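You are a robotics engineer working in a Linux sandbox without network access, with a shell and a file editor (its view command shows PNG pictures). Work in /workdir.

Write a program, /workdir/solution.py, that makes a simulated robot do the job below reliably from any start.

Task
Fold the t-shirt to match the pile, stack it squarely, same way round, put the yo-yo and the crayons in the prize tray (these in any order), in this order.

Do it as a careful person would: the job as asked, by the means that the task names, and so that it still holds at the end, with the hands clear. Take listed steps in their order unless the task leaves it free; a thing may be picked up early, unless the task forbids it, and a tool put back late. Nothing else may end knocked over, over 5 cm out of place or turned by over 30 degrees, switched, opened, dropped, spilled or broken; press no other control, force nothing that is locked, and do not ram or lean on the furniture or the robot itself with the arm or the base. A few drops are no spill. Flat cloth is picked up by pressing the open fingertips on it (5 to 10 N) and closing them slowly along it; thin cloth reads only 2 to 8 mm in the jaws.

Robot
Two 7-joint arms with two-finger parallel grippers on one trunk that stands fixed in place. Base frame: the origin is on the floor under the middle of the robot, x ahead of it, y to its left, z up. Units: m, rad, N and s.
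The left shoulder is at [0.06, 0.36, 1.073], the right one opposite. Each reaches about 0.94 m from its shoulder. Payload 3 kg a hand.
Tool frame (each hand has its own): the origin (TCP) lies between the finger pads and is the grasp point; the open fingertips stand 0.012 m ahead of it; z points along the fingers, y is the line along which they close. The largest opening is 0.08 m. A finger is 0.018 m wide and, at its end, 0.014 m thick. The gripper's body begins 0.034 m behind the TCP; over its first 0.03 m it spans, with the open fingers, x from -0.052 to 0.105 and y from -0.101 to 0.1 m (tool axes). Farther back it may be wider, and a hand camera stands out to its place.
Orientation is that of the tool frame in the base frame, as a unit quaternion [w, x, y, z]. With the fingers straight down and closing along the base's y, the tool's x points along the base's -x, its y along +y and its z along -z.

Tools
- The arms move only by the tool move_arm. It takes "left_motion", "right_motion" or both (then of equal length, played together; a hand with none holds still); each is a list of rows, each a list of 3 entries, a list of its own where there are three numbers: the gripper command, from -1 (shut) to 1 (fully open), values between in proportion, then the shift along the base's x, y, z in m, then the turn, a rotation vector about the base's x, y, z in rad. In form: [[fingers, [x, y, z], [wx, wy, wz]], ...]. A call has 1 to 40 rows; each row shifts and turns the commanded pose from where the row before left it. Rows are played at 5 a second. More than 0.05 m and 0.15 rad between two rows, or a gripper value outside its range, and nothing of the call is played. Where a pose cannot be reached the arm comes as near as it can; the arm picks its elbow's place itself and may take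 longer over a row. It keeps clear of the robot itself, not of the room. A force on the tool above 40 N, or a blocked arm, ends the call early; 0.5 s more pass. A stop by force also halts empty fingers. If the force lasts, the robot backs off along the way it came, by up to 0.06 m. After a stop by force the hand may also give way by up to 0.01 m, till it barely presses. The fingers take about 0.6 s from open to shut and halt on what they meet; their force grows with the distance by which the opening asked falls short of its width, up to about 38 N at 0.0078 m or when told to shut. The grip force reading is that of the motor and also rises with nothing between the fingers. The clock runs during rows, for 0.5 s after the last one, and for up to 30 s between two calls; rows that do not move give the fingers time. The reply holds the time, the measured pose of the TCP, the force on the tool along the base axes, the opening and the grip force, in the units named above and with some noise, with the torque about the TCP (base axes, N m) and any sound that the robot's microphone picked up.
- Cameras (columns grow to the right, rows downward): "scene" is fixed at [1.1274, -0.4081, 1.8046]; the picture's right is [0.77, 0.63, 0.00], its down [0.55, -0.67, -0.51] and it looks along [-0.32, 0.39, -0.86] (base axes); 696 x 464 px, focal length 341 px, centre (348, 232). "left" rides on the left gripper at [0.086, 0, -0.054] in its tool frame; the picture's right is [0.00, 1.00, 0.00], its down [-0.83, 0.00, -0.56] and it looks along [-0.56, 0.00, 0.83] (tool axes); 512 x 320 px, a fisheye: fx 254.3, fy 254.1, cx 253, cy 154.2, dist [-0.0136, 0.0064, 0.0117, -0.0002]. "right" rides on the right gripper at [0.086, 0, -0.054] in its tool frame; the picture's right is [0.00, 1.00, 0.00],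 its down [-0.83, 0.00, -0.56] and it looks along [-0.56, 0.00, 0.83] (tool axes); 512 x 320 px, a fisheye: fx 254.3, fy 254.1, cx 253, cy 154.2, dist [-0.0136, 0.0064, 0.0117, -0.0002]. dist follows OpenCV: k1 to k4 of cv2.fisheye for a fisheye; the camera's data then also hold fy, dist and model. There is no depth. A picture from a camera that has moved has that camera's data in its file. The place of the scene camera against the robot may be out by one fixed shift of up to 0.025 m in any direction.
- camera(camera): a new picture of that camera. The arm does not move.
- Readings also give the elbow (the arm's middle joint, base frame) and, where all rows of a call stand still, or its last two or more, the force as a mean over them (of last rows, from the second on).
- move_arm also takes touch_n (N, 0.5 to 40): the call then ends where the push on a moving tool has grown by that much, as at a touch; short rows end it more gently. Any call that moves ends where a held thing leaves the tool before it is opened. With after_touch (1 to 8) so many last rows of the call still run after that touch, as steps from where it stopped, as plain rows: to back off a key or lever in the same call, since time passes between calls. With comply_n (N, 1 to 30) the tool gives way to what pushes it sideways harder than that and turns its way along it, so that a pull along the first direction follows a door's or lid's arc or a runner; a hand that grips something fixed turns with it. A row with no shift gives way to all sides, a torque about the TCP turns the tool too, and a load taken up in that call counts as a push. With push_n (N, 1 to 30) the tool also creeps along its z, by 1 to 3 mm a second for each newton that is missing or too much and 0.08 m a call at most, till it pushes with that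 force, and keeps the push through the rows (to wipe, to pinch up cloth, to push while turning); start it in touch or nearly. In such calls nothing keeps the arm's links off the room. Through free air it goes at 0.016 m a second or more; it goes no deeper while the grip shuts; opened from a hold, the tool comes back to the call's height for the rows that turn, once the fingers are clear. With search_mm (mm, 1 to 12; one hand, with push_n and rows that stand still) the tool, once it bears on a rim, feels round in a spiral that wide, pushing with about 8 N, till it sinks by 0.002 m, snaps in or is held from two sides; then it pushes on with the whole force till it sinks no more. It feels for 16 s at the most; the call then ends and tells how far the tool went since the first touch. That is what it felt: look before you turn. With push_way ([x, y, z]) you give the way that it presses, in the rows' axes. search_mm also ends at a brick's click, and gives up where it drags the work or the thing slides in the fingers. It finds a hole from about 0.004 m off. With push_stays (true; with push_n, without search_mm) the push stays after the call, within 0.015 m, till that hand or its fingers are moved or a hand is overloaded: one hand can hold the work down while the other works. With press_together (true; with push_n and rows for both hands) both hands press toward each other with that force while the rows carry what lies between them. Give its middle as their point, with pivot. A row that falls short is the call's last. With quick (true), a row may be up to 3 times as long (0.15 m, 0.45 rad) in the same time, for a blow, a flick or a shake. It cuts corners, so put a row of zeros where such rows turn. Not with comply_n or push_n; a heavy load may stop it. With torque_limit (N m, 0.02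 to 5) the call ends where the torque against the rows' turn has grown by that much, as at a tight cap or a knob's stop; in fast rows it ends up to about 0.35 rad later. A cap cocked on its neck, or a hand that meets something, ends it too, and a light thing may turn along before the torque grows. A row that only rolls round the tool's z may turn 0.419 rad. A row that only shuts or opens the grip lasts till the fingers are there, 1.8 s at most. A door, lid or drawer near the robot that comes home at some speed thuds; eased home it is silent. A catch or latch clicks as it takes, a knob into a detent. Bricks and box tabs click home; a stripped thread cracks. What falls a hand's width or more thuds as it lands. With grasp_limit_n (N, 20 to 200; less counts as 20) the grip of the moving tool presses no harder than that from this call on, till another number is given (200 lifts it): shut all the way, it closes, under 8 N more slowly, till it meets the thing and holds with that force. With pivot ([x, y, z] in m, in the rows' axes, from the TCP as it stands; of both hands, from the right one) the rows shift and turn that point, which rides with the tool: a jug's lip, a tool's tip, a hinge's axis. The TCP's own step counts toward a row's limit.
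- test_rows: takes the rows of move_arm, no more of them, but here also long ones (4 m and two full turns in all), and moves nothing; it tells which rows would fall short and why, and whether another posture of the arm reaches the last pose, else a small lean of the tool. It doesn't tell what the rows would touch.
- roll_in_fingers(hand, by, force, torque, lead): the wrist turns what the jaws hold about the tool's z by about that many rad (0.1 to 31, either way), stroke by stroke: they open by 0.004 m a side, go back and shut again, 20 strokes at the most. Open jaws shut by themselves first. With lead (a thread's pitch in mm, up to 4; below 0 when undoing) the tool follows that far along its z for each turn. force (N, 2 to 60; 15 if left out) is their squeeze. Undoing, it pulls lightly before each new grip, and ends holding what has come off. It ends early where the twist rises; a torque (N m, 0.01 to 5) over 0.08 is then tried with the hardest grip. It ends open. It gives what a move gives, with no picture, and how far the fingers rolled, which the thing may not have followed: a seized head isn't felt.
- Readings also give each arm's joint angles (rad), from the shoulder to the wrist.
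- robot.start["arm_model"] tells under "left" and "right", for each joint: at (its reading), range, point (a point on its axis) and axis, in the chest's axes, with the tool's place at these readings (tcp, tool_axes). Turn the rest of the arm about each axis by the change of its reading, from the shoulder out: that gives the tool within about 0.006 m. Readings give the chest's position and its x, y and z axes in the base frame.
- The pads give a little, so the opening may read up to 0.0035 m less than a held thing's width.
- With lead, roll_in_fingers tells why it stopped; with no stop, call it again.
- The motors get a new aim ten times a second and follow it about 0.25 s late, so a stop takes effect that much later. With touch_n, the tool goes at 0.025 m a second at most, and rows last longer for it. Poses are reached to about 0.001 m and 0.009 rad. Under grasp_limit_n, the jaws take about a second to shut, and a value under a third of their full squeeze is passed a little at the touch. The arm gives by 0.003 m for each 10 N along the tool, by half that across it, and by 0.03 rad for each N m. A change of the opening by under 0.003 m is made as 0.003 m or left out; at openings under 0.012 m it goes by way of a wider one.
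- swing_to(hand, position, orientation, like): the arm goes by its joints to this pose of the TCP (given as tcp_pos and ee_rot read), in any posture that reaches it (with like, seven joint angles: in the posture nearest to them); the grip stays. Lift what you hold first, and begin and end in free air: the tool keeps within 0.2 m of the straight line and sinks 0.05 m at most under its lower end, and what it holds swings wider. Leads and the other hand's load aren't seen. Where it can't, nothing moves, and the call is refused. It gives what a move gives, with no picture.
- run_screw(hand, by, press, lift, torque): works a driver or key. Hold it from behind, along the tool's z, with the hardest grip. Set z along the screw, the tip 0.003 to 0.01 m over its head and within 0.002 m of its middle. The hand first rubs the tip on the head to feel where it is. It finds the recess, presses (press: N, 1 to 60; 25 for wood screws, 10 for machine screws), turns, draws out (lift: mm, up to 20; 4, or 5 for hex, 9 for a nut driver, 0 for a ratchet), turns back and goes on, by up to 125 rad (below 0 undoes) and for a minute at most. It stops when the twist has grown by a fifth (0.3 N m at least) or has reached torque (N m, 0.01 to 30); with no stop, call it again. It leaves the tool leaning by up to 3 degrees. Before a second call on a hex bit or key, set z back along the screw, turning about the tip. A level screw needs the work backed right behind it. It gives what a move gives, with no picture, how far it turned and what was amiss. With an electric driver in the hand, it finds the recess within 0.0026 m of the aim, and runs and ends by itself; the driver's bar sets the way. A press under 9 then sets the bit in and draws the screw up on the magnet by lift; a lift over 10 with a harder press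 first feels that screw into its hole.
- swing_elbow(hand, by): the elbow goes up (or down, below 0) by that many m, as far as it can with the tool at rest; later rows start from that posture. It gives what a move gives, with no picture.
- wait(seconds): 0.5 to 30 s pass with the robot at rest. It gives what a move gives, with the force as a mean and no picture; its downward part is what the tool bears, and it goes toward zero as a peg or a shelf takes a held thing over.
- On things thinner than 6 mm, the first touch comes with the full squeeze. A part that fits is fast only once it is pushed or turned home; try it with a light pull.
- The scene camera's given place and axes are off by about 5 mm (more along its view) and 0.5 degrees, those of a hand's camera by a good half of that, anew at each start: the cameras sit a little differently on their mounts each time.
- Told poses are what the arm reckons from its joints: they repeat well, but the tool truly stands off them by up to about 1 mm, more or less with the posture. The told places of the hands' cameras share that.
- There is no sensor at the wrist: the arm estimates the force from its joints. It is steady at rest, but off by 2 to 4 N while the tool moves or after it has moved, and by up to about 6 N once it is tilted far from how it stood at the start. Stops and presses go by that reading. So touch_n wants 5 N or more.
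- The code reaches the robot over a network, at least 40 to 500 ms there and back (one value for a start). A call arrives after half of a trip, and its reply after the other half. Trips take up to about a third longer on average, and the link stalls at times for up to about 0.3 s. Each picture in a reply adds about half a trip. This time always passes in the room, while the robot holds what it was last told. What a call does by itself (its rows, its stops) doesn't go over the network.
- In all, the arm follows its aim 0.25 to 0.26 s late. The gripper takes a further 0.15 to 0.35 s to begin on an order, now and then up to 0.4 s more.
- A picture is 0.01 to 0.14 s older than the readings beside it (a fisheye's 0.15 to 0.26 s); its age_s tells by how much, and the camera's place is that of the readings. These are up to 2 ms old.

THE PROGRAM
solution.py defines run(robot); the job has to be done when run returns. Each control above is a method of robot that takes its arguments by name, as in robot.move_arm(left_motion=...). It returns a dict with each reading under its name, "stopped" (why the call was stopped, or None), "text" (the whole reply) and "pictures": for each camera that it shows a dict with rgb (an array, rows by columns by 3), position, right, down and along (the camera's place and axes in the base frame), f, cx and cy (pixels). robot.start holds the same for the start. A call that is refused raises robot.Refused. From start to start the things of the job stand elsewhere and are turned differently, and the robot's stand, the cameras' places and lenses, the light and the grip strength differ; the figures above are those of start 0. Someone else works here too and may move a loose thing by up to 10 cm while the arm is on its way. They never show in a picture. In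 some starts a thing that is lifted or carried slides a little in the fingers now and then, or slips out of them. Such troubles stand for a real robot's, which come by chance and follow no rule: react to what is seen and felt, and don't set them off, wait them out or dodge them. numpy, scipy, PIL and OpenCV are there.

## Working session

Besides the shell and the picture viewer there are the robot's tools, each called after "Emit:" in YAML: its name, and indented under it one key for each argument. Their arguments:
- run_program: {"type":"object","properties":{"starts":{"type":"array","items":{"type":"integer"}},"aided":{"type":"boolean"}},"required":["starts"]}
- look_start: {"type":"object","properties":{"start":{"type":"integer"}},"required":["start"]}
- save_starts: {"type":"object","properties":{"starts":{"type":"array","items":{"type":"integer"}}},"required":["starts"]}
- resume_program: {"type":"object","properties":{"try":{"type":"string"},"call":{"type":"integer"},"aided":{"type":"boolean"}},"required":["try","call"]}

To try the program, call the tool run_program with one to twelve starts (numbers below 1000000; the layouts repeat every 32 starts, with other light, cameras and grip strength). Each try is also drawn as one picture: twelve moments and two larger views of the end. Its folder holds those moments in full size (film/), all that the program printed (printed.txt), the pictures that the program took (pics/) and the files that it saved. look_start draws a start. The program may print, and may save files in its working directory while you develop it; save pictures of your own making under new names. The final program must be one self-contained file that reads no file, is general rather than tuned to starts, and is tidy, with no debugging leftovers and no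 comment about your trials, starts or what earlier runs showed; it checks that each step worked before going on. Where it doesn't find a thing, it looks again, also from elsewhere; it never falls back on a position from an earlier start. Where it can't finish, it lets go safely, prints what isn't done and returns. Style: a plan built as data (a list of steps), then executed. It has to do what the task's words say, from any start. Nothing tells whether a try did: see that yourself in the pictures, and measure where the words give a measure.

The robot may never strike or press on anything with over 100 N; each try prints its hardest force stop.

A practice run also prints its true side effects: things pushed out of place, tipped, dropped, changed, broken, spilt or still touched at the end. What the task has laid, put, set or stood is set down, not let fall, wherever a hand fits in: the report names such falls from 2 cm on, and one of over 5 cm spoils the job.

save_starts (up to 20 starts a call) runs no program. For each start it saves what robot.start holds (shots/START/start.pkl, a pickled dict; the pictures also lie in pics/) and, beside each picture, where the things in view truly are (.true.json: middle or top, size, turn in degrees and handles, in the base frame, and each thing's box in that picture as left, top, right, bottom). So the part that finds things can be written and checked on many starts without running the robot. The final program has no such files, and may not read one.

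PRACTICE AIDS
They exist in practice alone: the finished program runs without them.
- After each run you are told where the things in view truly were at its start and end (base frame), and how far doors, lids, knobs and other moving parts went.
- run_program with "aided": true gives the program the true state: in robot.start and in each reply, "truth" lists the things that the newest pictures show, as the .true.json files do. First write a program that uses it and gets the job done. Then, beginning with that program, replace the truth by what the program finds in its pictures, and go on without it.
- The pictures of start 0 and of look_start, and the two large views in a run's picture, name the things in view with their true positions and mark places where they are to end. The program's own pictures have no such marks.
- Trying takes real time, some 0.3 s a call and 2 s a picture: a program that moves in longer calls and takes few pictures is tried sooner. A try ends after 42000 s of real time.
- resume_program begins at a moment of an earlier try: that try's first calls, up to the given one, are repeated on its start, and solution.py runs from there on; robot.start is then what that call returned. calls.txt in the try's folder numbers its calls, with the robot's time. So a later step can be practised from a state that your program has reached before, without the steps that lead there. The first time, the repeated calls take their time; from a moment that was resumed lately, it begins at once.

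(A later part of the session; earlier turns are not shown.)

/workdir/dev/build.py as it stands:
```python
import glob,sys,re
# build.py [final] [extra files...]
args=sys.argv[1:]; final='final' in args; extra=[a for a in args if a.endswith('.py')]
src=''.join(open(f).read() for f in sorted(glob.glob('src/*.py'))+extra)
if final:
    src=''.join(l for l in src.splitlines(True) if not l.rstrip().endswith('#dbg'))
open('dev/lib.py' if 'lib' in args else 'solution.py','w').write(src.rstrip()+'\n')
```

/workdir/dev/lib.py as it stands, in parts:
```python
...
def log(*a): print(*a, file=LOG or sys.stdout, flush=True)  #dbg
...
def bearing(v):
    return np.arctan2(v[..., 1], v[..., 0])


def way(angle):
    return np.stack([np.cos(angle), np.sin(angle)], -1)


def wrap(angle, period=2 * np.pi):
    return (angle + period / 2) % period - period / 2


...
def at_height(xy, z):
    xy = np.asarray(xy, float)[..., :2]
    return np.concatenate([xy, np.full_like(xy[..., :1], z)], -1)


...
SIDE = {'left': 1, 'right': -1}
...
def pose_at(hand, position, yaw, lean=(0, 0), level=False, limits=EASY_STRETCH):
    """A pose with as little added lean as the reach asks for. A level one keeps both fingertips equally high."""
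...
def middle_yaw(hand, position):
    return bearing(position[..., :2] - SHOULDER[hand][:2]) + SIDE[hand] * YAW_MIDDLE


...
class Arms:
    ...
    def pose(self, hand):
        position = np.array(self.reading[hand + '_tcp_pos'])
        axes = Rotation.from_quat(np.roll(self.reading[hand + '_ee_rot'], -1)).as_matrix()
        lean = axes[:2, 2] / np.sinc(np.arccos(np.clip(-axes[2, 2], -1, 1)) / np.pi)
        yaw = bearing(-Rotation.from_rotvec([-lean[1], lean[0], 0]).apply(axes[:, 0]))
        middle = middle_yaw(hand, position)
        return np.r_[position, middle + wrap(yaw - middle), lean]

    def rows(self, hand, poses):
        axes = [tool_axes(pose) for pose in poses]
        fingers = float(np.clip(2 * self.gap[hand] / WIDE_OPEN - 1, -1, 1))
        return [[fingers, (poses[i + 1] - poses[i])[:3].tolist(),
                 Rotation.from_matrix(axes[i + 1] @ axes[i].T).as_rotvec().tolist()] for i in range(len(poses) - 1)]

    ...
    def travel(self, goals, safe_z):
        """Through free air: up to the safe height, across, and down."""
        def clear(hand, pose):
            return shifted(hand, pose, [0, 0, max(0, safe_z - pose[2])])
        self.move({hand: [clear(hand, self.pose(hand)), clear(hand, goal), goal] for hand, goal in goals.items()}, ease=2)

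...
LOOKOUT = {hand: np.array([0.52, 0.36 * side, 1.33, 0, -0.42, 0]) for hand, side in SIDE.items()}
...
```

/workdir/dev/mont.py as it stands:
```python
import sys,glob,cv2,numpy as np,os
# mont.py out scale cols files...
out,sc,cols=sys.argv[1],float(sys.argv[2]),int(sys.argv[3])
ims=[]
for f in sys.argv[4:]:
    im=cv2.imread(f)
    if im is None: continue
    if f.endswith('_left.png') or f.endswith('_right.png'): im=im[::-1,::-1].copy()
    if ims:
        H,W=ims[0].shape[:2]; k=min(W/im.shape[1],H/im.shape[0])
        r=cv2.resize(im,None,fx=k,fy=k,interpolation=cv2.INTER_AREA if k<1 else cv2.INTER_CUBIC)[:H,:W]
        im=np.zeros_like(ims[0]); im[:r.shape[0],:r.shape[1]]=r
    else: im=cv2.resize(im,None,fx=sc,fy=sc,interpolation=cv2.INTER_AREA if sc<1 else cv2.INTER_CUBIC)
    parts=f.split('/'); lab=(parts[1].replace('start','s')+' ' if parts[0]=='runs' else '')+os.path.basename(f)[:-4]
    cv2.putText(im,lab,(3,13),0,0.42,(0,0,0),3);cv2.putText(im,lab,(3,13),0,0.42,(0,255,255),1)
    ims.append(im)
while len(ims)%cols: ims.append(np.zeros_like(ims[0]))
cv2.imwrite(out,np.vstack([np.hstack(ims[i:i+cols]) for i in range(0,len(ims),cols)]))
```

```bash
cd /workdir && cut -c1-200 runs/012_start24/log.txt | head -100
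```

```text
  1 travel     t=3.3 r=3 l [ 0.52   0.36   1.33  -0.002 -0.417  0.   ] F[-0.4, -1.1, -3.0] w80.0 g0 r [ 0.519 -0.36   1.33   0.002 -0.417  0.002] F[1.0, -0.7, 2.0] w80.0 g0  
  2 p001_left {'centre': [0.435, 0.237, 0.763], 'top_z': 0.817, 'own_corners': [[0.461, 0.183, 0.742], [0.413, 0.207, 0.738], [0.468, 0.248, 0.738], [0.289, 0.229, 0.744]], 'lies_open': 0.2, 'neck': [
  3 p002_right {'centre': [0.435, 0.237, 0.763], 'top_z': 0.817, 'own_corners': [[0.461, 0.183, 0.742], [0.413, 0.207, 0.738], [0.468, 0.248, 0.738], [0.289, 0.229, 0.744]], 'lies_open': 0.2, 'neck': 
  4 travel     t=7.6 r=10 r [ 0.42  -0.58   1.25  -0.002 -0.204  0.   ] F[-0.1, -1.0, 1.5] w80.0 g0 l [ 0.625  0.172  1.274 -0.    -0.216 -0.002] F[-0.4, -2.2, -1.5] w80.0 g0  
  5 p003_left {'centre': [0.435, 0.237, 0.763], 'top_z': 0.817, 'own_corners': [[0.461, 0.183, 0.742], [0.413, 0.207, 0.738], [0.468, 0.248, 0.738], [0.289, 0.229, 0.744]], 'lies_open': 0.2, 'neck': [
  6 travel     t=11.5 r=15 l [ 0.42   0.581  1.25  -0.002 -0.2    0.   ] F[1.1, 0.6, -1.8] w80.0 g0 r [ 0.648 -0.386  1.276 -0.002 -0.188 -0.002] F[0.2, -1.1, 1.6] w80.0 g0  
  7 p004_right {'centre': [0.435, 0.237, 0.763], 'top_z': 0.817, 'own_corners': [[0.461, 0.183, 0.742], [0.413, 0.207, 0.738], [0.468, 0.248, 0.738], [0.289, 0.229, 0.744]], 'lies_open': 0.2, 'neck': 
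survey 0.7450000000000002 {'yo-yo': Box(centre=array([0.626, 0.145]), size=array([0.045, 0.042]), angle=np.float64(1.5707963267948966)), 'crayons': Box(centre=array([0.553, 0.363]), size=array([0.071,
  8 travel     t=16.9 r=21 l [ 0.42   0.58   1.25   0.006 -0.2   -0.001] F[-0.2, 0.0, -0.5] w80.0 g0 r [ 0.56  -0.12   0.787  0.446  0.007  0.006] F[1.3, -1.2, 3.6] w80.0 g0  
  9 touch_down t=22.8 r=26 r [ 0.56  -0.12   0.749  0.446  0.007  0.006] F[-1.8, -1.4, 1.1] w80.0 g0 stopped in row 26 (right hand): the force on the tool changed by as mu 
 10 feel_heigh t=23.8 r=27 r [ 0.559 -0.121  0.786  0.454  0.004 -0.001] F[-0.8, -1.5, 2.6] w80.0 g0  
table z 0.7369378548731113
 11 travel     t=28.5 r=32 r [ 0.42  -0.58   1.25  -0.002 -0.202 -0.002] F[0.8, 0.2, 0.8] w80.0 g0 l [ 0.687  0.144  0.976  0.004 -0.364 -0.001] F[0.3, 0.8, -2.1] w80.0 g0  
 12 p005_left {'centre': [0.435, 0.237, 0.763], 'top_z': 0.817, 'own_corners': [[0.461, 0.183, 0.742], [0.413, 0.207, 0.738], [0.468, 0.248, 0.738], [0.289, 0.229, 0.744]], 'lies_open': 0.2, 'neck': [
   found yo-yo Box(centre=array([0.629, 0.144]), size=array([0.047, 0.048]), angle=np.float64(1.5707963267948966))
park yo-yo Box(centre=array([ 0.475, -0.015]), size=array([0.42, 0.56]), angle=np.float64(0.06746502349594774)) (np.float64(0.008274804367076538), 'left', array([ 0.629,  0.144,  0.755, -1.047, -0.   
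carry yo-yo left [ 0.629  0.144  0.755 -1.047 -0.     0.   ] [ 0.64   0.4    0.755 -0.96  -0.     0.   ]
 13 travel     t=33.4 r=40 r [ 0.42  -0.58   1.25  -0.002 -0.202 -0.002] F[1.0, -0.2, 1.0] w80.0 g0  
 14 travel     t=36.6 r=43 l [ 0.628  0.143  0.835 -1.052 -0.002  0.004] F[0.1, -1.7, -0.5] w80.0 g0  
 15 p006_left {'centre': [0.435, 0.237, 0.763], 'top_z': 0.817, 'own_corners': [[0.461, 0.183, 0.742], [0.413, 0.207, 0.738], [0.468, 0.248, 0.738], [0.289, 0.229, 0.744]], 'lies_open': 0.2, 'neck': [
   found yo-yo Box(centre=array([0.628, 0.151]), size=array([0.05 , 0.047]), angle=np.float64(3.141592653589793))
 16 carry      t=39.5 r=46 l [ 0.629  0.144  0.754 -1.043  0.001  0.002] F[0.2, -0.7, -1.1] w80.0 g0  
 17 carry      t=42.1 r=48 l [ 0.629  0.144  0.754 -1.043  0.001  0.002] F[0.1, -0.7, -1.1] w53.0 g17  
 18 carry      t=45.3 r=54 l [ 0.639  0.401  0.797 -0.963 -0.001 -0.002] F[1.4, 0.0, -1.4] w53.0 g17  
 19 carry      t=47.6 r=58 l [ 0.64   0.4    0.761 -0.954 -0.001 -0.002] F[2.4, -0.8, -1.5] w53.0 g17  
 20 touch_down t=49.9 r=62 l [ 0.641  0.4    0.755 -0.954 -0.001 -0.002] F[-0.9, 0.3, 1.4] w53.0 g18 stopped in row 5 (left hand): the force on the tool changed by as much 
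 21 carry      t=51.0 r=64 l [ 0.641  0.4    0.755 -0.954 -0.001 -0.002] F[-0.9, 0.3, 1.2] w63.0 g0  
 22 carry      t=52.4 r=66 l [ 0.64   0.399  0.814 -0.956  0.002 -0.001] F[-0.2, 1.7, -1.1] w63.0 g0  
 23 travel     t=56.2 r=69 r [ 0.42  -0.579  1.25  -0.002 -0.202 -0.002] F[0.0, -1.3, 0.6] w80.0 g0 l [ 0.483  0.229  1.256 -0.002 -0.368 -0.002] F[0.8, -0.5, -2.2] w80.0 g0  
 24 p007_left {'centre': [0.435, 0.237, 0.763], 'top_z': 0.817, 'own_corners': [[0.461, 0.183, 0.742], [0.413, 0.207, 0.738], [0.468, 0.248, 0.738], [0.289, 0.229, 0.744]], 'lies_open': 0.2, 'neck': [
draw_out left [0.304 0.22 ] 0.0020793617020157407 [0.445 0.435] 1.6382613502908443
 25 travel     t=58.8 r=73 r [ 0.42  -0.58   1.25  -0.002 -0.202 -0.002] F[-0.3, -0.2, 1.3] w80.0 g0  
   pinch cost 0.22668436611752943
 26 travel     t=63.8 r=78 l [ 0.303  0.22   0.802 -0.19  -0.287  0.084] F[-0.8, 0.7, -0.4] w45.0 g0  
 27 pinch      t=66.0 r=120 l [ 0.304  0.221  0.753 -0.186 -0.226  0.043] F[0.8, 0.0, 2.5] w45.0 g0  
 28 pinch      t=69.5 r=245 l [ 0.304  0.221  0.753 -0.188 -0.224  0.041] F[1.1, 0.3, 3.9] w3.7 g22  
 29 lift_and_l t=75.3 r=424 l [ 0.483 -0.146  1.314  0.066  0.092 -0.115] F[0.3, 1.9, -3.2] w3.7 g22  
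 31 lift_and_l t=81.3 r=603 l [ 0.445  0.429  0.782  0.074  0.006 -0.004] F[1.1, 0.1, -0.9] w3.7 g21  
 32 travel     t=85.7 r=750 r [ 0.534  0.011  1.106  0.    -0.364 -0.006] F[1.5, -2.0, 3.1] w80.0 g0  
 33 p009_right {'centre': [0.491, 0.185, 0.751], 'top_z': 0.787, 'own_corners': [[0.486, 0.114, 0.751], [0.509, -0.087, 0.738], [0.522, 0.052, 0.738], [0.432, 0.429, 0.776]], 'lies_open': 0.44, 'neck'
spread 0.5007407761387473 0.03637157682240466 [ 0.355 -0.03 ] 0.36746502349594773
   pinch cost 0.0762867748983459
 34 travel     t=91.3 r=940 r [ 0.508 -0.068  0.8    1.571 -0.001 -0.007] F[0.3, -1.9, 2.8] w35.0 g0  
 35 pinch      t=93.3 r=1006 r [ 0.51  -0.067  0.751  1.564  0.001  0.001] F[-1.3, -1.6, 7.2] w35.0 g0  
 36 pinch      t=96.6 r=1104 r [ 0.51  -0.067  0.752  1.562  0.001  0.004] F[0.5, 0.5, 5.5] w2.5 g22  
 37 lift_and_l t=101.4 r=1239 l [ 0.645  0.344  1.137  0.309 -0.001  0.004] F[-0.6, 0.3, -2.1] w3.7 g22 r [ 0.82  -0.113  1.136  1.804  0.291  0.093] F[-2.6, 0.0, 1.0] w2.2 g21  
 38 pull_taut  t=103.7 r=1291 l [ 0.641  0.355  1.137  0.309 -0.     0.002] F[1.0, -1.6, -1.9] w3.7 g22 r [ 0.825 -0.125  1.136  1.802  0.301  0.095] F[-0.7, 0.9, 2.1] w2.2 g21 stopped in row 8 (left 
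   taut [np.float64(0.0117), np.float64(0.0129)]
 40 lift_and_l t=108.5 r=1414 l [ 0.268  0.212  0.782  0.315 -0.308  0.232] F[2.9, -0.1, 0.1] w3.7 g22 r [ 0.453 -0.268  0.783  1.803 -0.001 -0.002] F[-0.8, -0.3, 2.2] w2.2 g21  
 41 lift_and_l t=110.0 r=1449 l [ 0.264  0.21   0.759  0.307 -0.484 -0.163] F[0.6, 0.4, -0.8] w3.5 g22 r [ 0.447 -0.271  0.758  1.803 -0.001 -0.002] F[0.0, -0.1, 2.7] w2.2 g21  
 42 let_go     t=111.8 r=1487 l [ 0.264  0.21   0.759  0.312 -0.493 -0.159] F[1.6, -1.9, -1.4] w21.5 g0 r [ 0.447 -0.271  0.758  1.803 -0.001 -0.002] F[0.7, -0.4, 2.5] w22.2 g0  
 43 let_go     t=113.2 r=1505 l [ 0.246  0.203  0.809  0.31  -0.582 -0.073] F[-0.7, -0.9, -2.3] w21.5 g0 r [ 0.429 -0.278  0.808  1.802 -0.003 -0.   ] F[-0.2, -1.9, 0.8] w22.2 g0  
 44 travel     t=117.6 r=1510 r [ 0.42  -0.581  1.25   0.002 -0.196 -0.002] F[-0.6, 2.1, 0.6] w22.2 g0 l [ 0.55   0.041  1.258  0.002 -0.35  -0.   ] F[-0.1, -0.1, -1.0] w79.8 g0  
 45 p011_left {'centre': [0.455, 0.025, 0.743], 'top_z': 0.771, 'own_corners': [[0.523, -0.014, 0.738], [0.44, -0.275, 0.738], [0.711, -0.002, 0.745], [0.241, 0.219, 0.744]], 'lies_open': 0.73, 'neck'
plan_lay ('left', 'right') 0.009500030193517903 [0.505 0.225] 1.7882613502908442 [0.976 0.216] [-0.002 -0.   ]
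plan_lay ('right', 'left') 3.3572174292370547 [ 0.61 -0.27] 5.229854003880638 [-0.869 -0.495] [-0.002 -0.   ]
DO plan_flat
   pinch cost 0.16194537410569698
 46 travel     t=125.6 r=1519 l [ 0.595  0.122  0.8   -2.055 -0.003 -0.002] F[0.2, -1.9, -0.8] w34.8 g0 r [ 0.445 -0.259  0.8    1.087  0.001 -0.002] F[-0.8, -0.5, 1.8] w35.2 g0  
 47 pinch      t=127.8 r=1532 l [ 0.595  0.123  0.752 -2.055  0.003 -0.005] F[1.8, -0.4, 0.1] w34.8 g0 r [ 0.446 -0.259  0.751  1.087  0.003 -0.001] F[0.4, -0.1, 6.5] w35.2 g0  
 48 pinch      t=131.3 r=1624 l [ 0.595  0.123  0.752 -2.055  0.003 -0.005] F[1.5, -1.5, -0.1] w3.2 g22 r [ 0.446 -0.259  0.751  1.087  0.001  0.003] F[-0.5, -1.1, 6.7] w4.0 g22  
 49 lift_and_l t=136.3 r=1763 l [ 0.223  0.118  1.116 -1.337 -0.003 -0.   ] F[1.2, -0.9, -0.9] w3.2 g22 r [ 0.31  -0.28   1.168  1.805  0.005 -0.004] F[-0.3, -1.2, 1.0] w3.7 g22  
 50 pull_taut  t=138.9 r=1822 l [ 0.22   0.133  1.117 -1.337 -0.001 -0.002] F[0.9, -2.7, -2.8] w3.2 g22 r [ 0.313 -0.294  1.168  1.805  0.005 -0.004] F[-1.4, 2.3, 1.6] w3.7 g21 stopped in row 9 (right
   taut [np.float64(0.0145), np.float64(0.0146)]
 52 lift_and_l t=143.9 r=1951 l [ 0.59   0.214  0.781 -1.34  -0.002  0.007] F[1.0, -2.2, -0.5] w3.2 g22 r [ 0.733 -0.2    0.782  1.803 -0.003  0.002] F[-0.8, 0.8, 1.5] w3.7 g22  
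 53 lift_and_l t=145.3 r=1988 l [ 0.596  0.216  0.76  -1.333  0.    -0.003] F[3.0, -2.7, -0.7] w3.2 g22 r [ 0.74  -0.2    0.759  1.802  0.002 -0.001] F[-0.3, 2.7, 2.3] w3.7 g22  
 54 let_go     t=146.6 r=2013 l [ 0.597  0.217  0.759 -1.333  0.     0.   ] F[-1.0, -1.0, -1.2] w22.2 g0 r [ 0.74  -0.2    0.759  1.802  0.002 -0.001] F[0.2, 0.8, 1.6] w21.7 g0  
 55 let_go     t=148.1 r=2032 l [ 0.616  0.22   0.809 -1.333  0.     0.   ] F[0.9, -0.7, -0.7] w22.2 g0 r [ 0.759 -0.196  0.809  1.802  0.002 -0.001] F[0.1, -1.7, 1.5] w21.7 g0  
 56 travel     t=152.7 r=2037 l [ 0.42   0.581  1.25  -0.004 -0.198 -0.002] F[1.5, -2.5, -1.4] w22.2 g0 r [ 0.556 -0.04   1.258  0.    -0.34   0.002] F[0.6, -0.9, 1.1] w79.8 g0  
 57 p013_right {'centre': [0.542, 0.02, 0.742], 'top_z': 0.761, 'own_corners': [[0.479, -0.259, 0.738], [0.762, -0.161, 0.738], [0.571, 0.111, 0.738], [0.269, 0.059, 0.745]], 'lies_open': 0.81, 'neck'
trouble budget
```

```bash
cd /workdir && for s in 50 30 17; do echo == $s; tail -n 14 runs/012_start$s/log.txt | cut -c1-260; done
```

```text
== 50
 10 feel_heigh t=21.6 r=29 r [ 0.579 -0.181  0.786  0.332  0.     0.   ] F[-0.1, 0.3, -2.4] w80.0 g0  
table z 0.7444
 11 travel     t=26.0 r=33 r [ 0.421 -0.579  1.251  0.004 -0.196 -0.004] F[-0.7, -0.2, -0.8] w80.0 g0 l [ 0.721  0.194  0.983  0.    -0.368 -0.004] F[0.7, -1.0, 1.6] w80.0 g0  
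 12 p005_left {'centre': [0.437, 0.207, 0.771], 'top_z': 0.825, 'own_corners': [[0.466, 0.155, 0.75], [0.417, 0.176, 0.746], [0.47, 0.221, 0.745], [0.292, 0.19, 0.751]], 'lies_open': 0.2, 'neck': [0.395, 0.243, 0.746]}
   found yo-yo Box(centre=array([0.66 , 0.192]), size=array([0.05, 0.05]), angle=np.float64(1.5707963267948966))
park yo-yo Box(centre=array([ 0.49 , -0.045]), size=array([0.42, 0.56]), angle=np.float64(0.11683633913119351)) (np.float64(0.008313618619846471), 'left', array([ 0.66 ,  0.192,  0.762, -0.262, -0.   ,  0.   ]), array([ 0.66 ,  0.36 ,  0.762, -0.208, -0.   ,  
carry yo-yo left [ 0.66   0.192  0.762 -0.262 -0.     0.   ] [ 0.66   0.36   0.762 -0.208 -0.     0.   ]
 13 travel     t=30.2 r=41 r [ 0.42  -0.58   1.25   0.006 -0.202  0.001] F[-0.4, 0.1, -0.5] w80.0 g0  
 14 travel     t=32.2 r=43 l [ 0.661  0.193  0.843 -0.263  0.001  0.006] F[0.1, -0.5, 1.3] w80.0 g0  
 15 p006_left {'centre': [0.437, 0.207, 0.771], 'top_z': 0.825, 'own_corners': [[0.466, 0.155, 0.75], [0.417, 0.176, 0.746], [0.47, 0.221, 0.745], [0.292, 0.19, 0.751]], 'lies_open': 0.2, 'neck': [0.395, 0.243, 0.746]}
   found yo-yo Box(centre=array([0.661, 0.191]), size=array([0.062, 0.052]), angle=np.float64(3.141592653589793))
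 16 carry      t=34.4 r=47 l [ 0.66   0.193  0.789 -0.261 -0.003  0.01 ] F[1.0, -0.1, 2.1] w80.0 g0 stopped in row 7 (left hand): the force on the tool passed its limit a 
trouble a move ended early (stopped in row 7 (left hand): the force on the tool passed its limit at 40 N (the readings are from after the stop); the commanded pose is now the measured one)
trouble a move ended early (stopped in row 7 (left hand): the force on the tool passed its limit at 40 N (the readings are from after the stop); the commanded pose is now the measured one)
== 30
 11 travel     t=27.0 r=35 r [ 0.419 -0.58   1.25   0.004 -0.194  0.002] F[-0.7, 0.4, -0.1] w80.0 g0 l [ 0.665  0.132  0.973  0.    -0.364  0.   ] F[0.1, -0.4, 1.1] w80.0 g0  
 12 p005_left {'centre': [0.459, 0.268, 0.759], 'top_z': 0.813, 'own_corners': [[0.477, 0.211, 0.738], [0.433, 0.242, 0.734], [0.493, 0.275, 0.734], [0.313, 0.28, 0.74]], 'lies_open': 0.21, 'neck': [0.424, 0.312, 0.734]}
   found yo-yo Box(centre=array([0.606, 0.133]), size=array([0.05 , 0.048]), angle=np.float64(1.5707963267948966))
park yo-yo Box(centre=array([ 0.46, -0.03]), size=array([0.42, 0.56]), angle=np.float64(-0.0386074468487152)) (np.float64(0.008692124375784649), 'right', array([ 0.606,  0.133,  0.752,  1.571, -0.   , -0.   ]), array([ 0.76 , -0.1  ,  0.752,  1.51 , -0.   , -0
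carry yo-yo right [ 0.606  0.133  0.752  1.571 -0.    -0.   ] [ 0.76  -0.1    0.752  1.51  -0.    -0.   ]
 13 travel     t=34.3 r=48 l [ 0.419  0.581  1.25  -0.002 -0.206  0.   ] F[-0.5, -1.0, -1.3] w80.0 g0  
 14 travel     t=39.4 r=53 r [ 0.606  0.134  0.833  1.568 -0.006 -0.003] F[-1.8, -1.2, -0.6] w80.0 g0  
 15 p006_right {'centre': [0.459, 0.268, 0.759], 'top_z': 0.813, 'own_corners': [[0.477, 0.211, 0.738], [0.433, 0.242, 0.734], [0.493, 0.275, 0.734], [0.313, 0.28, 0.74]], 'lies_open': 0.21, 'neck': [0.424, 0.312, 0.734]}
   found yo-yo Box(centre=array([0.61 , 0.131]), size=array([0.058, 0.05 ]), angle=np.float64(1.5707963267948966))
 16 carry      t=42.1 r=56 r [0.606 0.131 0.751 1.568 0.007 0.001] F[-0.1, -0.6, 0.1] w80.0 g0  
 17 carry      t=44.6 r=59 r [0.606 0.131 0.751 1.568 0.006 0.003] F[0.4, -0.2, -0.3] w53.8 g17  
 18 carry      t=47.5 r=64 r [ 0.712 -0.026  0.794  1.537  0.01  -0.002] F[-1.9, 1.2, -2.4] w53.8 g17 stopped in row 11 (right hand): the force on the tool passed its limit 
trouble a move ended early (stopped in row 11 (right hand): the force on the tool passed its limit at 40 N (the readings are from after the stop); the commanded pose is now the measured one)
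trouble a move ended early (stopped in row 11 (right hand): the force on the tool passed its limit at 40 N (the readings are from after the stop); the commanded pose is now the measured one)
== 17
 22 carry      t=48.4 r=58 l [ 0.72   0.359  0.809 -1.859  0.086  0.287] F[0.5, -1.6, 0.3] w49.7 g0  
 23 travel     t=52.8 r=62 r [ 0.42  -0.58   1.25  -0.002 -0.198  0.006] F[0.4, -0.3, 1.1] w80.1 g0 l [ 0.744  0.157  0.978 -0.    -0.247  0.002] F[-0.3, -1.0, 0.9] w79.4 g0  
 24 p007_left {'centre': [0.52, 0.259, 0.758], 'top_z': 0.812, 'own_corners': [[0.534, 0.201, 0.737], [0.492, 0.234, 0.733], [0.554, 0.263, 0.733], [0.375, 0.28, 0.739]], 'lies_open': 0.2, 'neck': [0.488, 0.304, 0.733]}
   found yo-yo Box(centre=array([0.715, 0.144]), size=array([0.05 , 0.047]), angle=np.float64(3.141592653589793))
park yo-yo Box(centre=array([ 0.52, -0.03]), size=array([0.42, 0.56]), angle=np.float64(-0.03656906335036858)) (np.float64(0.009790044195654376), 'left', array([ 0.715,  0.144,  0.75 , -0.524, -0.   ,  0.   ]), array([ 0.64 ,  0.38 ,  0.75 , -0.507, -0.   ,  0
carry yo-yo left [ 0.715  0.144  0.75  -0.524 -0.     0.   ] [ 0.64   0.38   0.75  -0.507 -0.     0.   ]
 25 travel     t=56.5 r=68 r [ 0.42  -0.58   1.25   0.006 -0.208 -0.001] F[-0.6, -1.0, 1.6] w80.1 g0  
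 26 travel     t=58.7 r=71 l [ 0.715  0.144  0.831 -0.52   0.001  0.002] F[-1.1, 0.3, 1.3] w79.4 g0  
 27 p008_left {'centre': [0.52, 0.259, 0.758], 'top_z': 0.812, 'own_corners': [[0.534, 0.201, 0.737], [0.492, 0.234, 0.733], [0.554, 0.263, 0.733], [0.375, 0.28, 0.739]], 'lies_open': 0.2, 'neck': [0.488, 0.304, 0.733]}
   found yo-yo Box(centre=array([0.715, 0.141]), size=array([0.06 , 0.052]), angle=np.float64(0.0))
 28 carry      t=61.1 r=74 l [ 0.715  0.144  0.749 -0.52  -0.001  0.002] F[0.1, -0.2, 0.5] w79.4 g0  
 29 carry      t=64.5 r=77 l [ 0.715  0.144  0.749 -0.528 -0.001  0.002] F[0.4, -0.7, 1.2] w0.0 g0  
trouble the yo-yo is not in the jaws
trouble the yo-yo is not in the jaws
```

```bash
cd /workdir && ls runs/012_start24/*.png runs/012_start9/o*.png | tr '\n' ' '; F=""; for s in 24 56 32 25 19 22; do F="$F $(ls runs/012_start$s/o*.png | tail -n 3 | tr '\n' ' ')"; done; python3 dev/mont.py /tmp/m.png 1 6 $F $(ls runs/012_start9/o*.png | tail -n 6); grep -v "^ *[0-9]" runs/012_start9/log.txt | cut -c1-200 | tail -n 22
```

```text
runs/012_start24/film.png runs/012_start24/o005.png runs/012_start24/o006.png runs/012_start24/o007.png runs/012_start24/o009.png runs/012_start24/o011.png runs/012_start24/o013.png runs/012_start24/p001_left.png runs/012_start24/p002_right.png runs/012_start24/p003_left.png runs/012_start24/p004_right.png runs/012_start24/p005_left.png runs/012_start24/p006_left.png runs/012_start24/p007_left.png runs/012_start24/p009_right.png runs/012_start24/p011_left.png runs/012_start24/p013_right.png runs/012_start24/s008.png runs/012_start24/s010.png runs/012_start24/s012.png runs/012_start9/o005.png runs/012_start9/o006.png runs/012_start9/o007.png runs/012_start9/o008.png runs/012_start9/o009.png runs/012_start9/o011.png runs/012_start9/o013.png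 runs/012_start9/o014.png runs/012_start9/o016.png runs/012_start9/o018.png runs/012_start9/o019.png runs/012_start9/o020.png survey 0.7600000000000002 {'yo-yo': Box(centre=array([0.598, 0.178]), size=array([0.045, 0.045]), angle=np.float64(1.5707963267948966)), 'crayons': Box(centre=array([0.675, 0.323]), size=array([0.092,
table z 0.7466860235953985
   found crayons Box(centre=array([0.682, 0.329]), size=array([0.096, 0.042]), angle=np.float64(0.36397895329206437))
park crayons Box(centre=array([0.475, 0.09 ]), size=array([0.42, 0.56]), angle=np.float64(-0.02272328884304642)) (np.float64(0.01228971527669119), 'left', array([0.682, 0.329, 0.765, 0.364, 0.093, 0.0
carry crayons left [0.682 0.329 0.765 0.364 0.093 0.036] [0.66  0.46  0.765 0.117 0.099 0.012]
   found crayons Box(centre=array([0.682, 0.328]), size=array([0.102, 0.042]), angle=np.float64(0.35877067572722365))
   found yo-yo Box(centre=array([0.599, 0.179]), size=array([0.048, 0.048]), angle=np.float64(1.5707963267948966))
park yo-yo Box(centre=array([0.475, 0.09 ]), size=array([0.42, 0.56]), angle=np.float64(-0.02272328884304642)) (np.float64(0.008941082234649688), 'left', array([ 0.599,  0.179,  0.765, -1.047, -0.   ,
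carry yo-yo left [ 0.599  0.179  0.765 -1.047 -0.     0.   ] [ 0.54   0.46   0.765 -1.083 -0.     0.   ]
   found yo-yo Box(centre=array([0.599, 0.181]), size=array([0.052, 0.052]), angle=np.float64(1.5707963267948966))
draw_out left [0.325 0.292] 0.0013490036537455042 [0.445 0.495] 1.5480730379518501
   pinch cost 0.20047510520626555
spread 0.5074362569340021 0.040559173022492366 [ 0.265 -0.3  ] 0.12727671115695358
   pinch cost 0.11755395415582469
   taut [np.float64(0.0198), np.float64(0.0199)]
draw_out left [ 0.227 -0.054] 0.004544776567101126 [0.43  0.375] 1.5480730379518501
   pinch cost 0.13314231355371983
spread 0.477879528553999 0.03566611523016197 [ 0.265 -0.3  ] 0.12727671115695358
   pinch cost 0.1354548604318668
   taut [np.float64(0.0198), np.float64(0.0198)]
trouble budget
```

View /tmp/m.png

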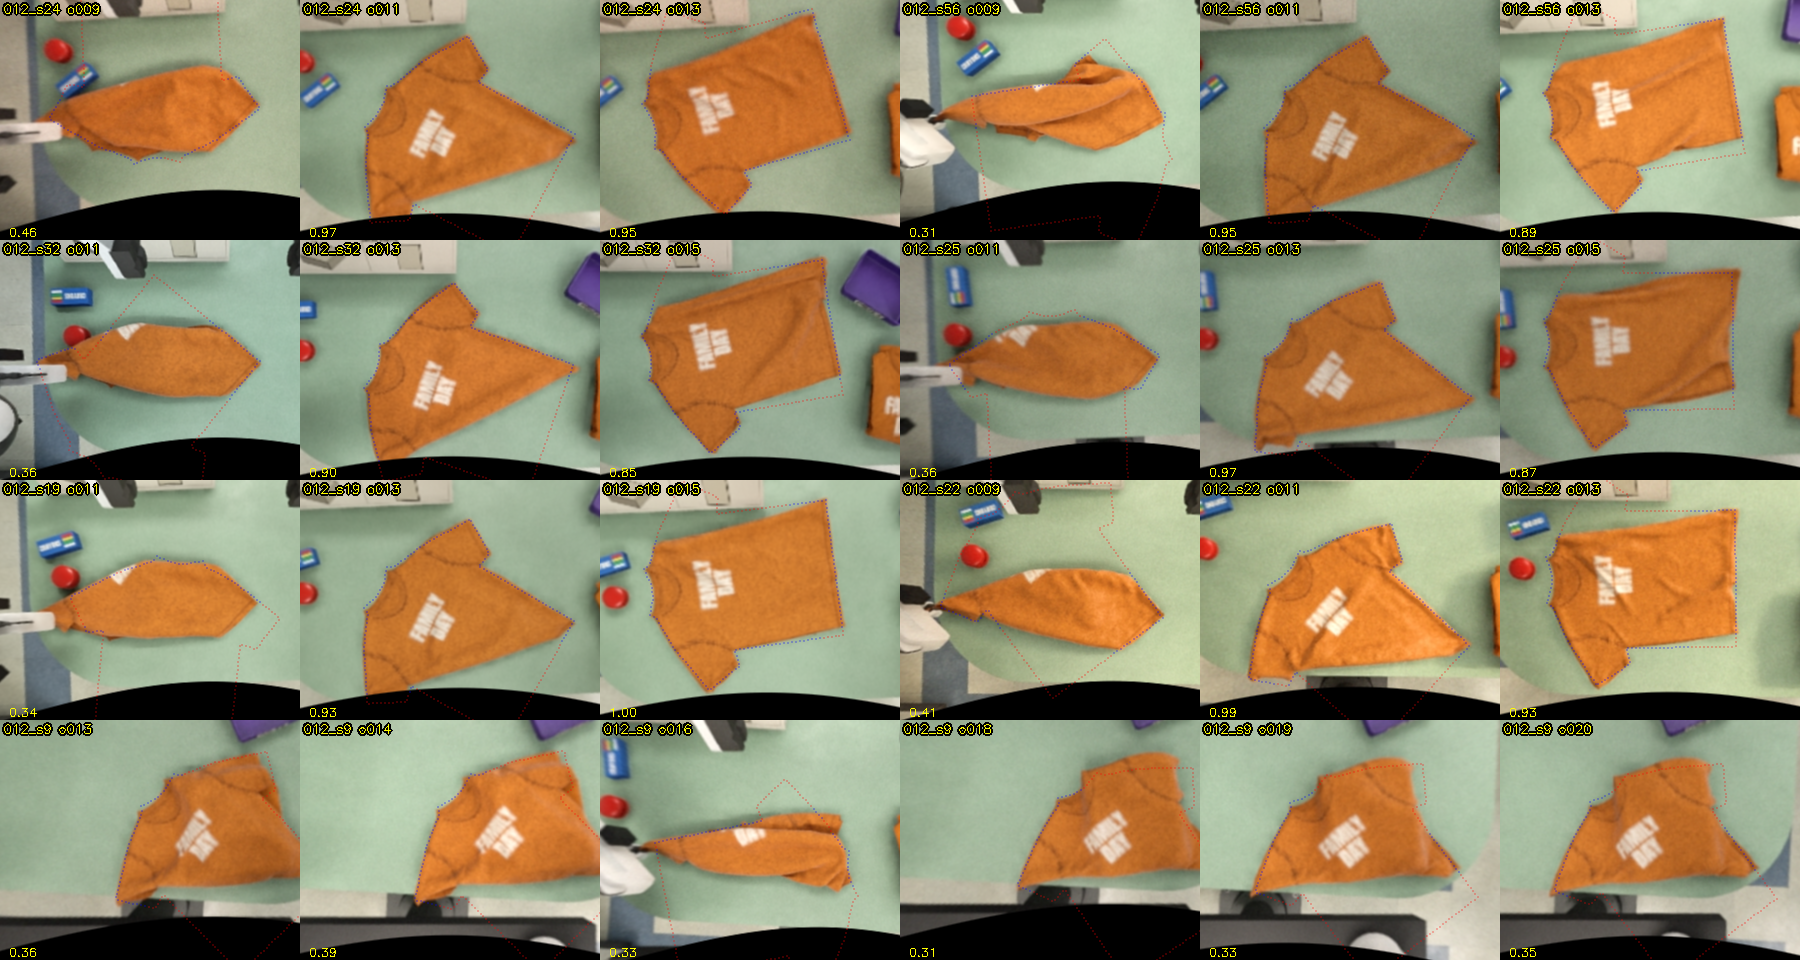

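```bash
cd /workdir && grep "^survey" runs/012_start9/log.txt | sed 's/np.float64//g; s/array//g'; grep -E "spread|plan_lay" runs/012_start*/log.txt | cut -c1-150; grep -h "pull_taut" runs/012_start{24,25,19}/log.txt | cut -c1-220
```

```text
survey 0.7600000000000002 {'yo-yo': Box(centre=([0.598, 0.178]), size=([0.045, 0.045]), angle=(1.5707963267948966)), 'crayons': Box(centre=([0.675, 0.323]), size=([0.092, 0.043]), angle=(0.3805063312800144)), 'tray': Box(centre=([ 0.701, -0.401]), size=([0.167, 0.118]), angle=(1.961403362299309)), 'pile': Box(centre=([ 0.416, -0.343]), size=([0.234, 0.212]), angle=(0.15991311956603627)), 'shirt': Box(centre=([0.438, 0.258]), size=([0.22 , 0.202]), angle=(2.1833338969994274))}
runs/012_start19/log.txt:spread 0.5089302041320466 0.021777428319608955 [ 0.385 -0.09 ] 0.3700605777450418
runs/012_start19/log.txt:plan_lay ('left', 'right') 0.005150664158030805 [0.565 0.225] 1.6408569045399384 [0.998 0.07 ] [-0.007 -0.001]
runs/012_start19/log.txt:plan_lay ('right', 'left') 3.289345526239404 [ 0.625 -0.315] 5.232449558129732 [-0.868 -0.497] [-0.007 -0.001]
runs/012_start22/log.txt:spread 0.5242764305810986 0.03260320998100726 [ 0.355 -0.06 ] 0.15
runs/012_start22/log.txt:plan_lay ('left', 'right') 0.0037229384963373235 [0.595 0.24 ] 1.5707963267948966 [ 1. -0.] [-0.007 -0.001]
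runs/012_start22/log.txt:plan_lay ('right', 'left') 2.9188192858333464 [ 0.565 -0.315] 5.0123889803846895 [-0.955 -0.296] [-0.007 -0.001]
runs/012_start24/log.txt:spread 0.5007407761387473 0.03637157682240466 [ 0.355 -0.03 ] 0.36746502349594773
runs/012_start24/log.txt:plan_lay ('left', 'right') 0.009500030193517903 [0.505 0.225] 1.7882613502908442 [0.976 0.216] [-0.002 -0.   ]
runs/012_start24/log.txt:plan_lay ('right', 'left') 3.3572174292370547 [ 0.61 -0.27] 5.229854003880638 [-0.869 -0.495] [-0.002 -0.   ]
runs/012_start25/log.txt:spread 0.4989993564845881 0.04649467927329426 [ 0.37  -0.045] 0.19164257664167259
runs/012_start25/log.txt:plan_lay ('left', 'right') 0.0046742000155163745 [0.595 0.24 ] 1.6124389034365691 [0.999 0.042] [0.003 0.   ]
runs/012_start25/log.txt:plan_lay ('right', 'left') 3.201711649428422 [ 0.595 -0.3  ] 5.054031557026362 [-0.942 -0.335] [0.003 0.   ]
runs/012_start32/log.txt:spread 0.5036030467648815 0.05523905137869241 [ 0.355 -0.015] 0.4849507976751706
runs/012_start32/log.txt:plan_lay ('left', 'right') 0.017592264448621317 [0.49  0.255] 1.755747124470067 [0.983 0.184] [0.004 0.   ]
runs/012_start32/log.txt:plan_lay ('right', 'left') 3.635109770380646 [ 0.58 -0.24] 5.1973397780598605 [-0.885 -0.466] [0.004 0.   ]
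runs/012_start56/log.txt:spread 0.5132784346785105 0.03169748974236582 [ 0.355 -0.045] 0.3673824987916687
runs/012_start56/log.txt:plan_lay ('left', 'right') 0.009400482728945735 [0.505 0.225] 1.7881788255865652 [0.976 0.216] [-0.001 -0.   ]
runs/012_start56/log.txt:plan_lay ('right', 'left') 3.3690001089074033 [ 0.61 -0.27] 5.2297714791763585 [-0.869 -0.495] [-0.001 -0.   ]
runs/012_start9/log.txt:spread 0.5074362569340021 0.040559173022492366 [ 0.265 -0.3  ] 0.12727671115695358
runs/012_start9/log.txt:spread 0.477879528553999 0.03566611523016197 [ 0.265 -0.3  ] 0.12727671115695358
 38 pull_taut  t=103.7 r=1291 l [ 0.641  0.355  1.137  0.309 -0.     0.002] F[1.0, -1.6, -1.9] w3.7 g22 r [ 0.825 -0.125  1.136  1.802  0.301  0.095] F[-0.7, 0.9, 2.1] w2.2 g21 stopped in row 8 (left hand): the force on 
 50 pull_taut  t=138.9 r=1822 l [ 0.22   0.133  1.117 -1.337 -0.001 -0.002] F[0.9, -2.7, -2.8] w3.2 g22 r [ 0.313 -0.294  1.168  1.805  0.005 -0.004] F[-1.4, 2.3, 1.6] w3.7 g21 stopped in row 9 (right hand): the force on
 50 pull_taut  t=131.6 r=1442 l [ 0.717  0.292  1.149  0.154 -0.008  0.003] F[1.2, -0.4, -2.3] w4.0 g23 r [ 0.818 -0.228  1.146  1.719  0.189  0.038] F[-0.3, 1.6, -1.1] w2.5 g24  
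 62 pull_taut  t=168.1 r=1956 l [ 0.297  0.203  1.127 -1.537 -0.006 -0.009] F[-0.1, -5.6, -2.9] w3.2 g24 r [ 0.317 -0.248  1.179  1.602  0.006 -0.003] F[-0.9, 4.8, -1.4] w2.9 g23  
 50 pull_taut  t=122.2 r=1342 l [0.665 0.308 1.143 0.362 0.004 0.003] F[0.6, -4.9, -1.7] w4.1 g22 r [ 0.86  -0.195  1.141  1.835  0.385  0.086] F[-2.6, 2.1, 1.1] w2.3 g27  
 62 pull_taut  t=155.4 r=1798 l [ 0.268  0.181  1.121 -1.503 -0.001 -0.001] F[-0.2, -7.0, -0.9] w3.2 g27 r [ 0.297 -0.26   1.173  1.639  0.002 -0.004] F[0.1, 3.9, -0.5] w3.5 g28  
```

```bash
cd /workdir && cat > dev/speed.py <<'E'
import sys,re,glob
for d in sorted(glob.glob('runs/%s_*'%sys.argv[1])):
    L=[(m[1],float(m[2]),float(m[3])) for l in open(d+'/log.txt') if (m:=re.match(r' *\d+ (\S+) +t=(\S+) r=(\S+)',l))]
    r=[(b[2]-a[2])/(b[1]-a[1]) for a,b in zip(L,L[1:]) if b[0]=='lift_and_l']
    print(d,'first',L[2][1:],'end',L[-1][1:],[round(x) for x in r])
E
python3 dev/speed.py 011; python3 dev/speed.py 012
```

```text
runs/011_start17 first (4.9, 5.0) end (194.2, 1931.0) [23, 24, 25, 16, 18, 21, 16, 17, 11, 11, 13, 10, 10, 12]
runs/011_start19 first (4.5, 4.0) end (109.5, 1293.0) [22, 25, 22, 18, 20, 18]
runs/011_start20 first (5.9, 6.0) end (121.0, 1485.0) [26, 24, 23, 17, 21, 17, 14, 19]
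runs/011_start22 first (5.1, 6.0) end (115.1, 1384.0) [28, 24, 16, 14, 14, 16]
runs/011_start24 first (5.7, 5.0) end (113.2, 1315.0) [24, 25, 16, 15, 14, 18]
runs/011_start25 first (5.6, 6.0) end (117.5, 1370.0) [24, 24, 21, 17, 17, 18]
runs/011_start30 first (4.8, 5.0) end (182.1, 1849.0) [23, 25, 25, 16, 15, 23, 17, 24, 14, 10, 10]
runs/011_start32 first (5.5, 5.0) end (44.7, 278.0) [36]
runs/011_start49 first (6.3, 6.0) end (263.8, 2586.0) [23, 22, 21, 14, 15, 14, 18, 10, 12, 18, 11, 12, 14, 15, 11, 14]
runs/011_start50 first (5.0, 5.0) end (98.4, 1086.0) [24, 25, 26, 16, 19]
runs/011_start56 first (5.1, 4.0) end (102.7, 1257.0) [24, 25, 26, 17, 17, 24]
runs/011_start9 first (5.0, 4.0) end (106.4, 1304.0) [25, 25, 21, 18, 19, 21]
runs/012_start17 first (10.5, 14.0) end (64.5, 77.0) []
runs/012_start19 first (10.2, 14.0) end (167.5, 2029.0) [31, 30, 29, 27, 22, 26, 30, 37]
runs/012_start22 first (11.3, 15.0) end (151.2, 2110.0) [32, 34, 34, 21, 17, 28, 24, 18]
runs/012_start24 first (11.5, 15.0) end (152.7, 2037.0) [31, 30, 28, 26, 23, 28, 26, 26]
runs/012_start25 first (12.2, 16.0) end (182.2, 2155.0) [34, 31, 32, 20, 24, 28, 24, 19]
runs/012_start30 first (10.6, 17.0) end (47.5, 64.0) []
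runs/012_start32 first (10.8, 16.0) end (170.0, 2158.0) [32, 30, 31, 28, 28, 28, 28, 35]
runs/012_start50 first (10.7, 15.0) end (34.4, 47.0) []
runs/012_start56 first (10.5, 13.0) end (136.8, 1755.0) [30, 27, 29, 25, 28, 23, 26, 29]
runs/012_start9 first (10.3, 14.0) end (199.2, 2571.0) [32, 31, 28, 31, 25, 29, 31, 18, 21, 33]
```

```bash
cd /workdir && cat > solution.py <<'E'
import time
def run(robot):
    t = time.time()
    for _ in range(3): robot.wait(seconds=6)
    print(round(t % 10000), round(time.time() % 10000), sorted(robot.start)[:40])
E
```

```text
(no output)
```

Emit:
resume_program:
  try: "012_start50"
  call: 3

```text
start 50: the program ran to its end; ended at 23 s after 3 calls; force stops 0; side effects: none; picture: runs/013_start50/film.png
truly, at the start (base frame, m): orange t-shirt middle [0.437, 0.207, 0.771], its own corners (two of the hem, then the upper outer ends) [[0.466, 0.155, 0.75], [0.417, 0.176, 0.746], [0.47, 0.221, 0.745], [0.292, 0.19, 0.751]], the middle of its top edge [0.395, 0.243, 0.746], 20% lying open; yo-yo middle [0.66, 0.192, 0.76], turned 141.0 degrees; tray top [0.837, -0.47, 0.748], turned -88.0 degrees; crayons middle [0.57, 0.355, 0.754], turned -98.0 degrees; pizza box leaflet middle [0.827, 0.197, 0.877], turned -84.0 degrees
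truly, at the end (base frame, m): orange t-shirt middle [0.437, 0.207, 0.771], its own corners (two of the hem, then the upper outer ends) [[0.466, 0.155, 0.75], [0.417, 0.176, 0.746], [0.47, 0.221, 0.745], [0.292, 0.19, 0.751]], the middle of its top edge [0.395, 0.243, 0.746], 20% lying open; yo-yo middle [0.66, 0.192, 0.76], turned 141.0 degrees; tray top [0.837, -0.47, 0.748], turned -88.0 degrees; crayons middle [0.57, 0.355, 0.754], turned -98.0 degrees
8165 8184 ['arm_model', 'chest axes', 'chest position', 'clock', 'left_contact_force', 'left_ee_rot', 'left_elbow', 'left_grasp_force', 'left_gripper_width', 'left_joint angles', 'left_tcp_pos', 'left_torque', 'pictures', 'right_contact_force', 'right_ee_rot', 'right_elbow', 'right_grasp_force', 'right_gripper_width', 'right_joint angles', 'right_tcp_pos', 'right_torque', 'stopped', 'taken', 'text']
```

Emit:
resume_program:
  try: "012_start30"
  call: 3

```text
start 30: the program ran to its end; ended at 23 s after 3 calls; force stops 0; side effects: none; picture: runs/014_start30/film.png
truly, at the start (base frame, m): orange t-shirt middle [0.459, 0.268, 0.759], its own corners (two of the hem, then the upper outer ends) [[0.477, 0.211, 0.738], [0.433, 0.242, 0.734], [0.493, 0.275, 0.734], [0.313, 0.28, 0.74]], the middle of its top edge [0.424, 0.312, 0.734], 21% lying open; yo-yo middle [0.606, 0.137, 0.749], turned 4.0 degrees; tray top [0.678, -0.474, 0.737], turned -112.0 degrees; crayons middle [0.625, 0.374, 0.743], turned -97.0 degrees; pizza box leaflet middle [0.836, 0.195, 0.865], turned -93.0 degrees; folded orange t-shirt middle [0.395, -0.459, 0.764], turned -97.0 degrees; prize tray middle [0.678, -0.474, 0.748], turned -112.0 degrees
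truly, at the end (base frame, m): orange t-shirt middle [0.459, 0.268, 0.759], its own corners (two of the hem, then the upper outer ends) [[0.477, 0.211, 0.738], [0.433, 0.242, 0.734], [0.493, 0.275, 0.734], [0.313, 0.28, 0.74]], the middle of its top edge [0.424, 0.312, 0.734], 21% lying open; yo-yo middle [0.606, 0.137, 0.749], turned 4.0 degrees; tray top [0.678, -0.474, 0.737], turned -112.0 degrees; crayons middle [0.625, 0.374, 0.743], turned -97.0 degrees
8219 8235 ['arm_model', 'chest axes', 'chest position', 'clock', 'left_contact_force', 'left_ee_rot', 'left_elbow', 'left_grasp_force', 'left_gripper_width', 'left_joint angles', 'left_tcp_pos', 'left_torque', 'pictures', 'right_contact_force', 'right_ee_rot', 'right_elbow', 'right_grasp_force', 'right_gripper_width', 'right_joint angles', 'right_tcp_pos', 'right_torque', 'stopped', 'taken', 'text']
```

```bash
cd /workdir
cat > dev/e6.py <<'E'


def run(robot):
    a = Arms(robot); a.travel(LOOKOUT, 1.15); z = 0.76; first = True
    for xc, ang, near, tilt in product((0.42, 0.55), (60, 90, 120), SIDE, (0, 0.2, 0.4)):
        d = way(np.radians(ang)); n = way(np.radians(ang - 90)); c = np.array([xc, 0.0]); rows = {}
        for h in SIDE:
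            sg = -1 if h == near else 1
            p0 = c + sg * 0.082 * n; yaw = bearing(-sg * n); m = middle_yaw(h, p0); yaw = m + wrap(yaw - m)
            if abs(yaw - m) > 2.4: yaw = m + wrap(yaw + np.pi - m)
            lean = -sg * n * tilt
            P = [pose_at(h, at_height(p0 + s * d, z + u), yaw, lean, level=True) for s, u in ((-0.21, 0.15), (-0.21, 0), (-0.1, 0.1), (0, 0.12), (0.1, 0.1), (0.21, 0.02))]
            P = list(np.linspace(a.pose(h), P[0], 4)[:-1]) + P
            rows[h + '_motion'] = a.rows(h, P)
        try: r = robot.test_rows(**rows)
        except robot.Refused as e: log(xc, ang, near, tilt, 'refused', e); continue
        log(xc, ang, near, tilt, r['text'].replace('\n', ' | '))
        if first: log(sorted(r)); first = False
E
python3 dev/build.py dev/e6.py
```

```text
(no output)
```

Emit:
run_program:
  starts: [24]
  aided: true

```text
start 24: the program ran to its end; ended at 13 s after 37 calls; force stops 0; side effects: none; picture: runs/015_start24/film.png
truly, at the start (base frame, m): orange t-shirt middle [0.435, 0.237, 0.763], its own corners (two of the hem, then the upper outer ends) [[0.461, 0.183, 0.742], [0.413, 0.207, 0.738], [0.468, 0.248, 0.738], [0.289, 0.229, 0.744]], the middle of its top edge [0.395, 0.276, 0.738], 20% lying open; yo-yo middle [0.634, 0.146, 0.753], turned -92.0 degrees; tray top [0.759, -0.458, 0.741], turned -100.0 degrees; crayons middle [0.572, 0.358, 0.747], turned -52.0 degrees; pizza box leaflet middle [0.83, 0.209, 0.869], turned -87.0 degrees; folded orange t-shirt middle [0.478, -0.444, 0.768], turned -90.0 degrees; prize tray middle [0.759, -0.458, 0.752], turned -100.0 degrees; folded orange t-shirt middle [0.476, -0.455, 0.747], turned -93.0 degrees
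truly, at the end (base frame, m): orange t-shirt middle [0.435, 0.237, 0.763], its own corners (two of the hem, then the upper outer ends) [[0.461, 0.183, 0.742], [0.413, 0.207, 0.738], [0.468, 0.248, 0.738], [0.289, 0.229, 0.744]], the middle of its top edge [0.395, 0.276, 0.738], 20% lying open; yo-yo middle [0.634, 0.146, 0.753], turned -92.0 degrees; tray top [0.759, -0.458, 0.741], turned -100.0 degrees; crayons middle [0.572, 0.358, 0.747], turned -52.0 degrees
```

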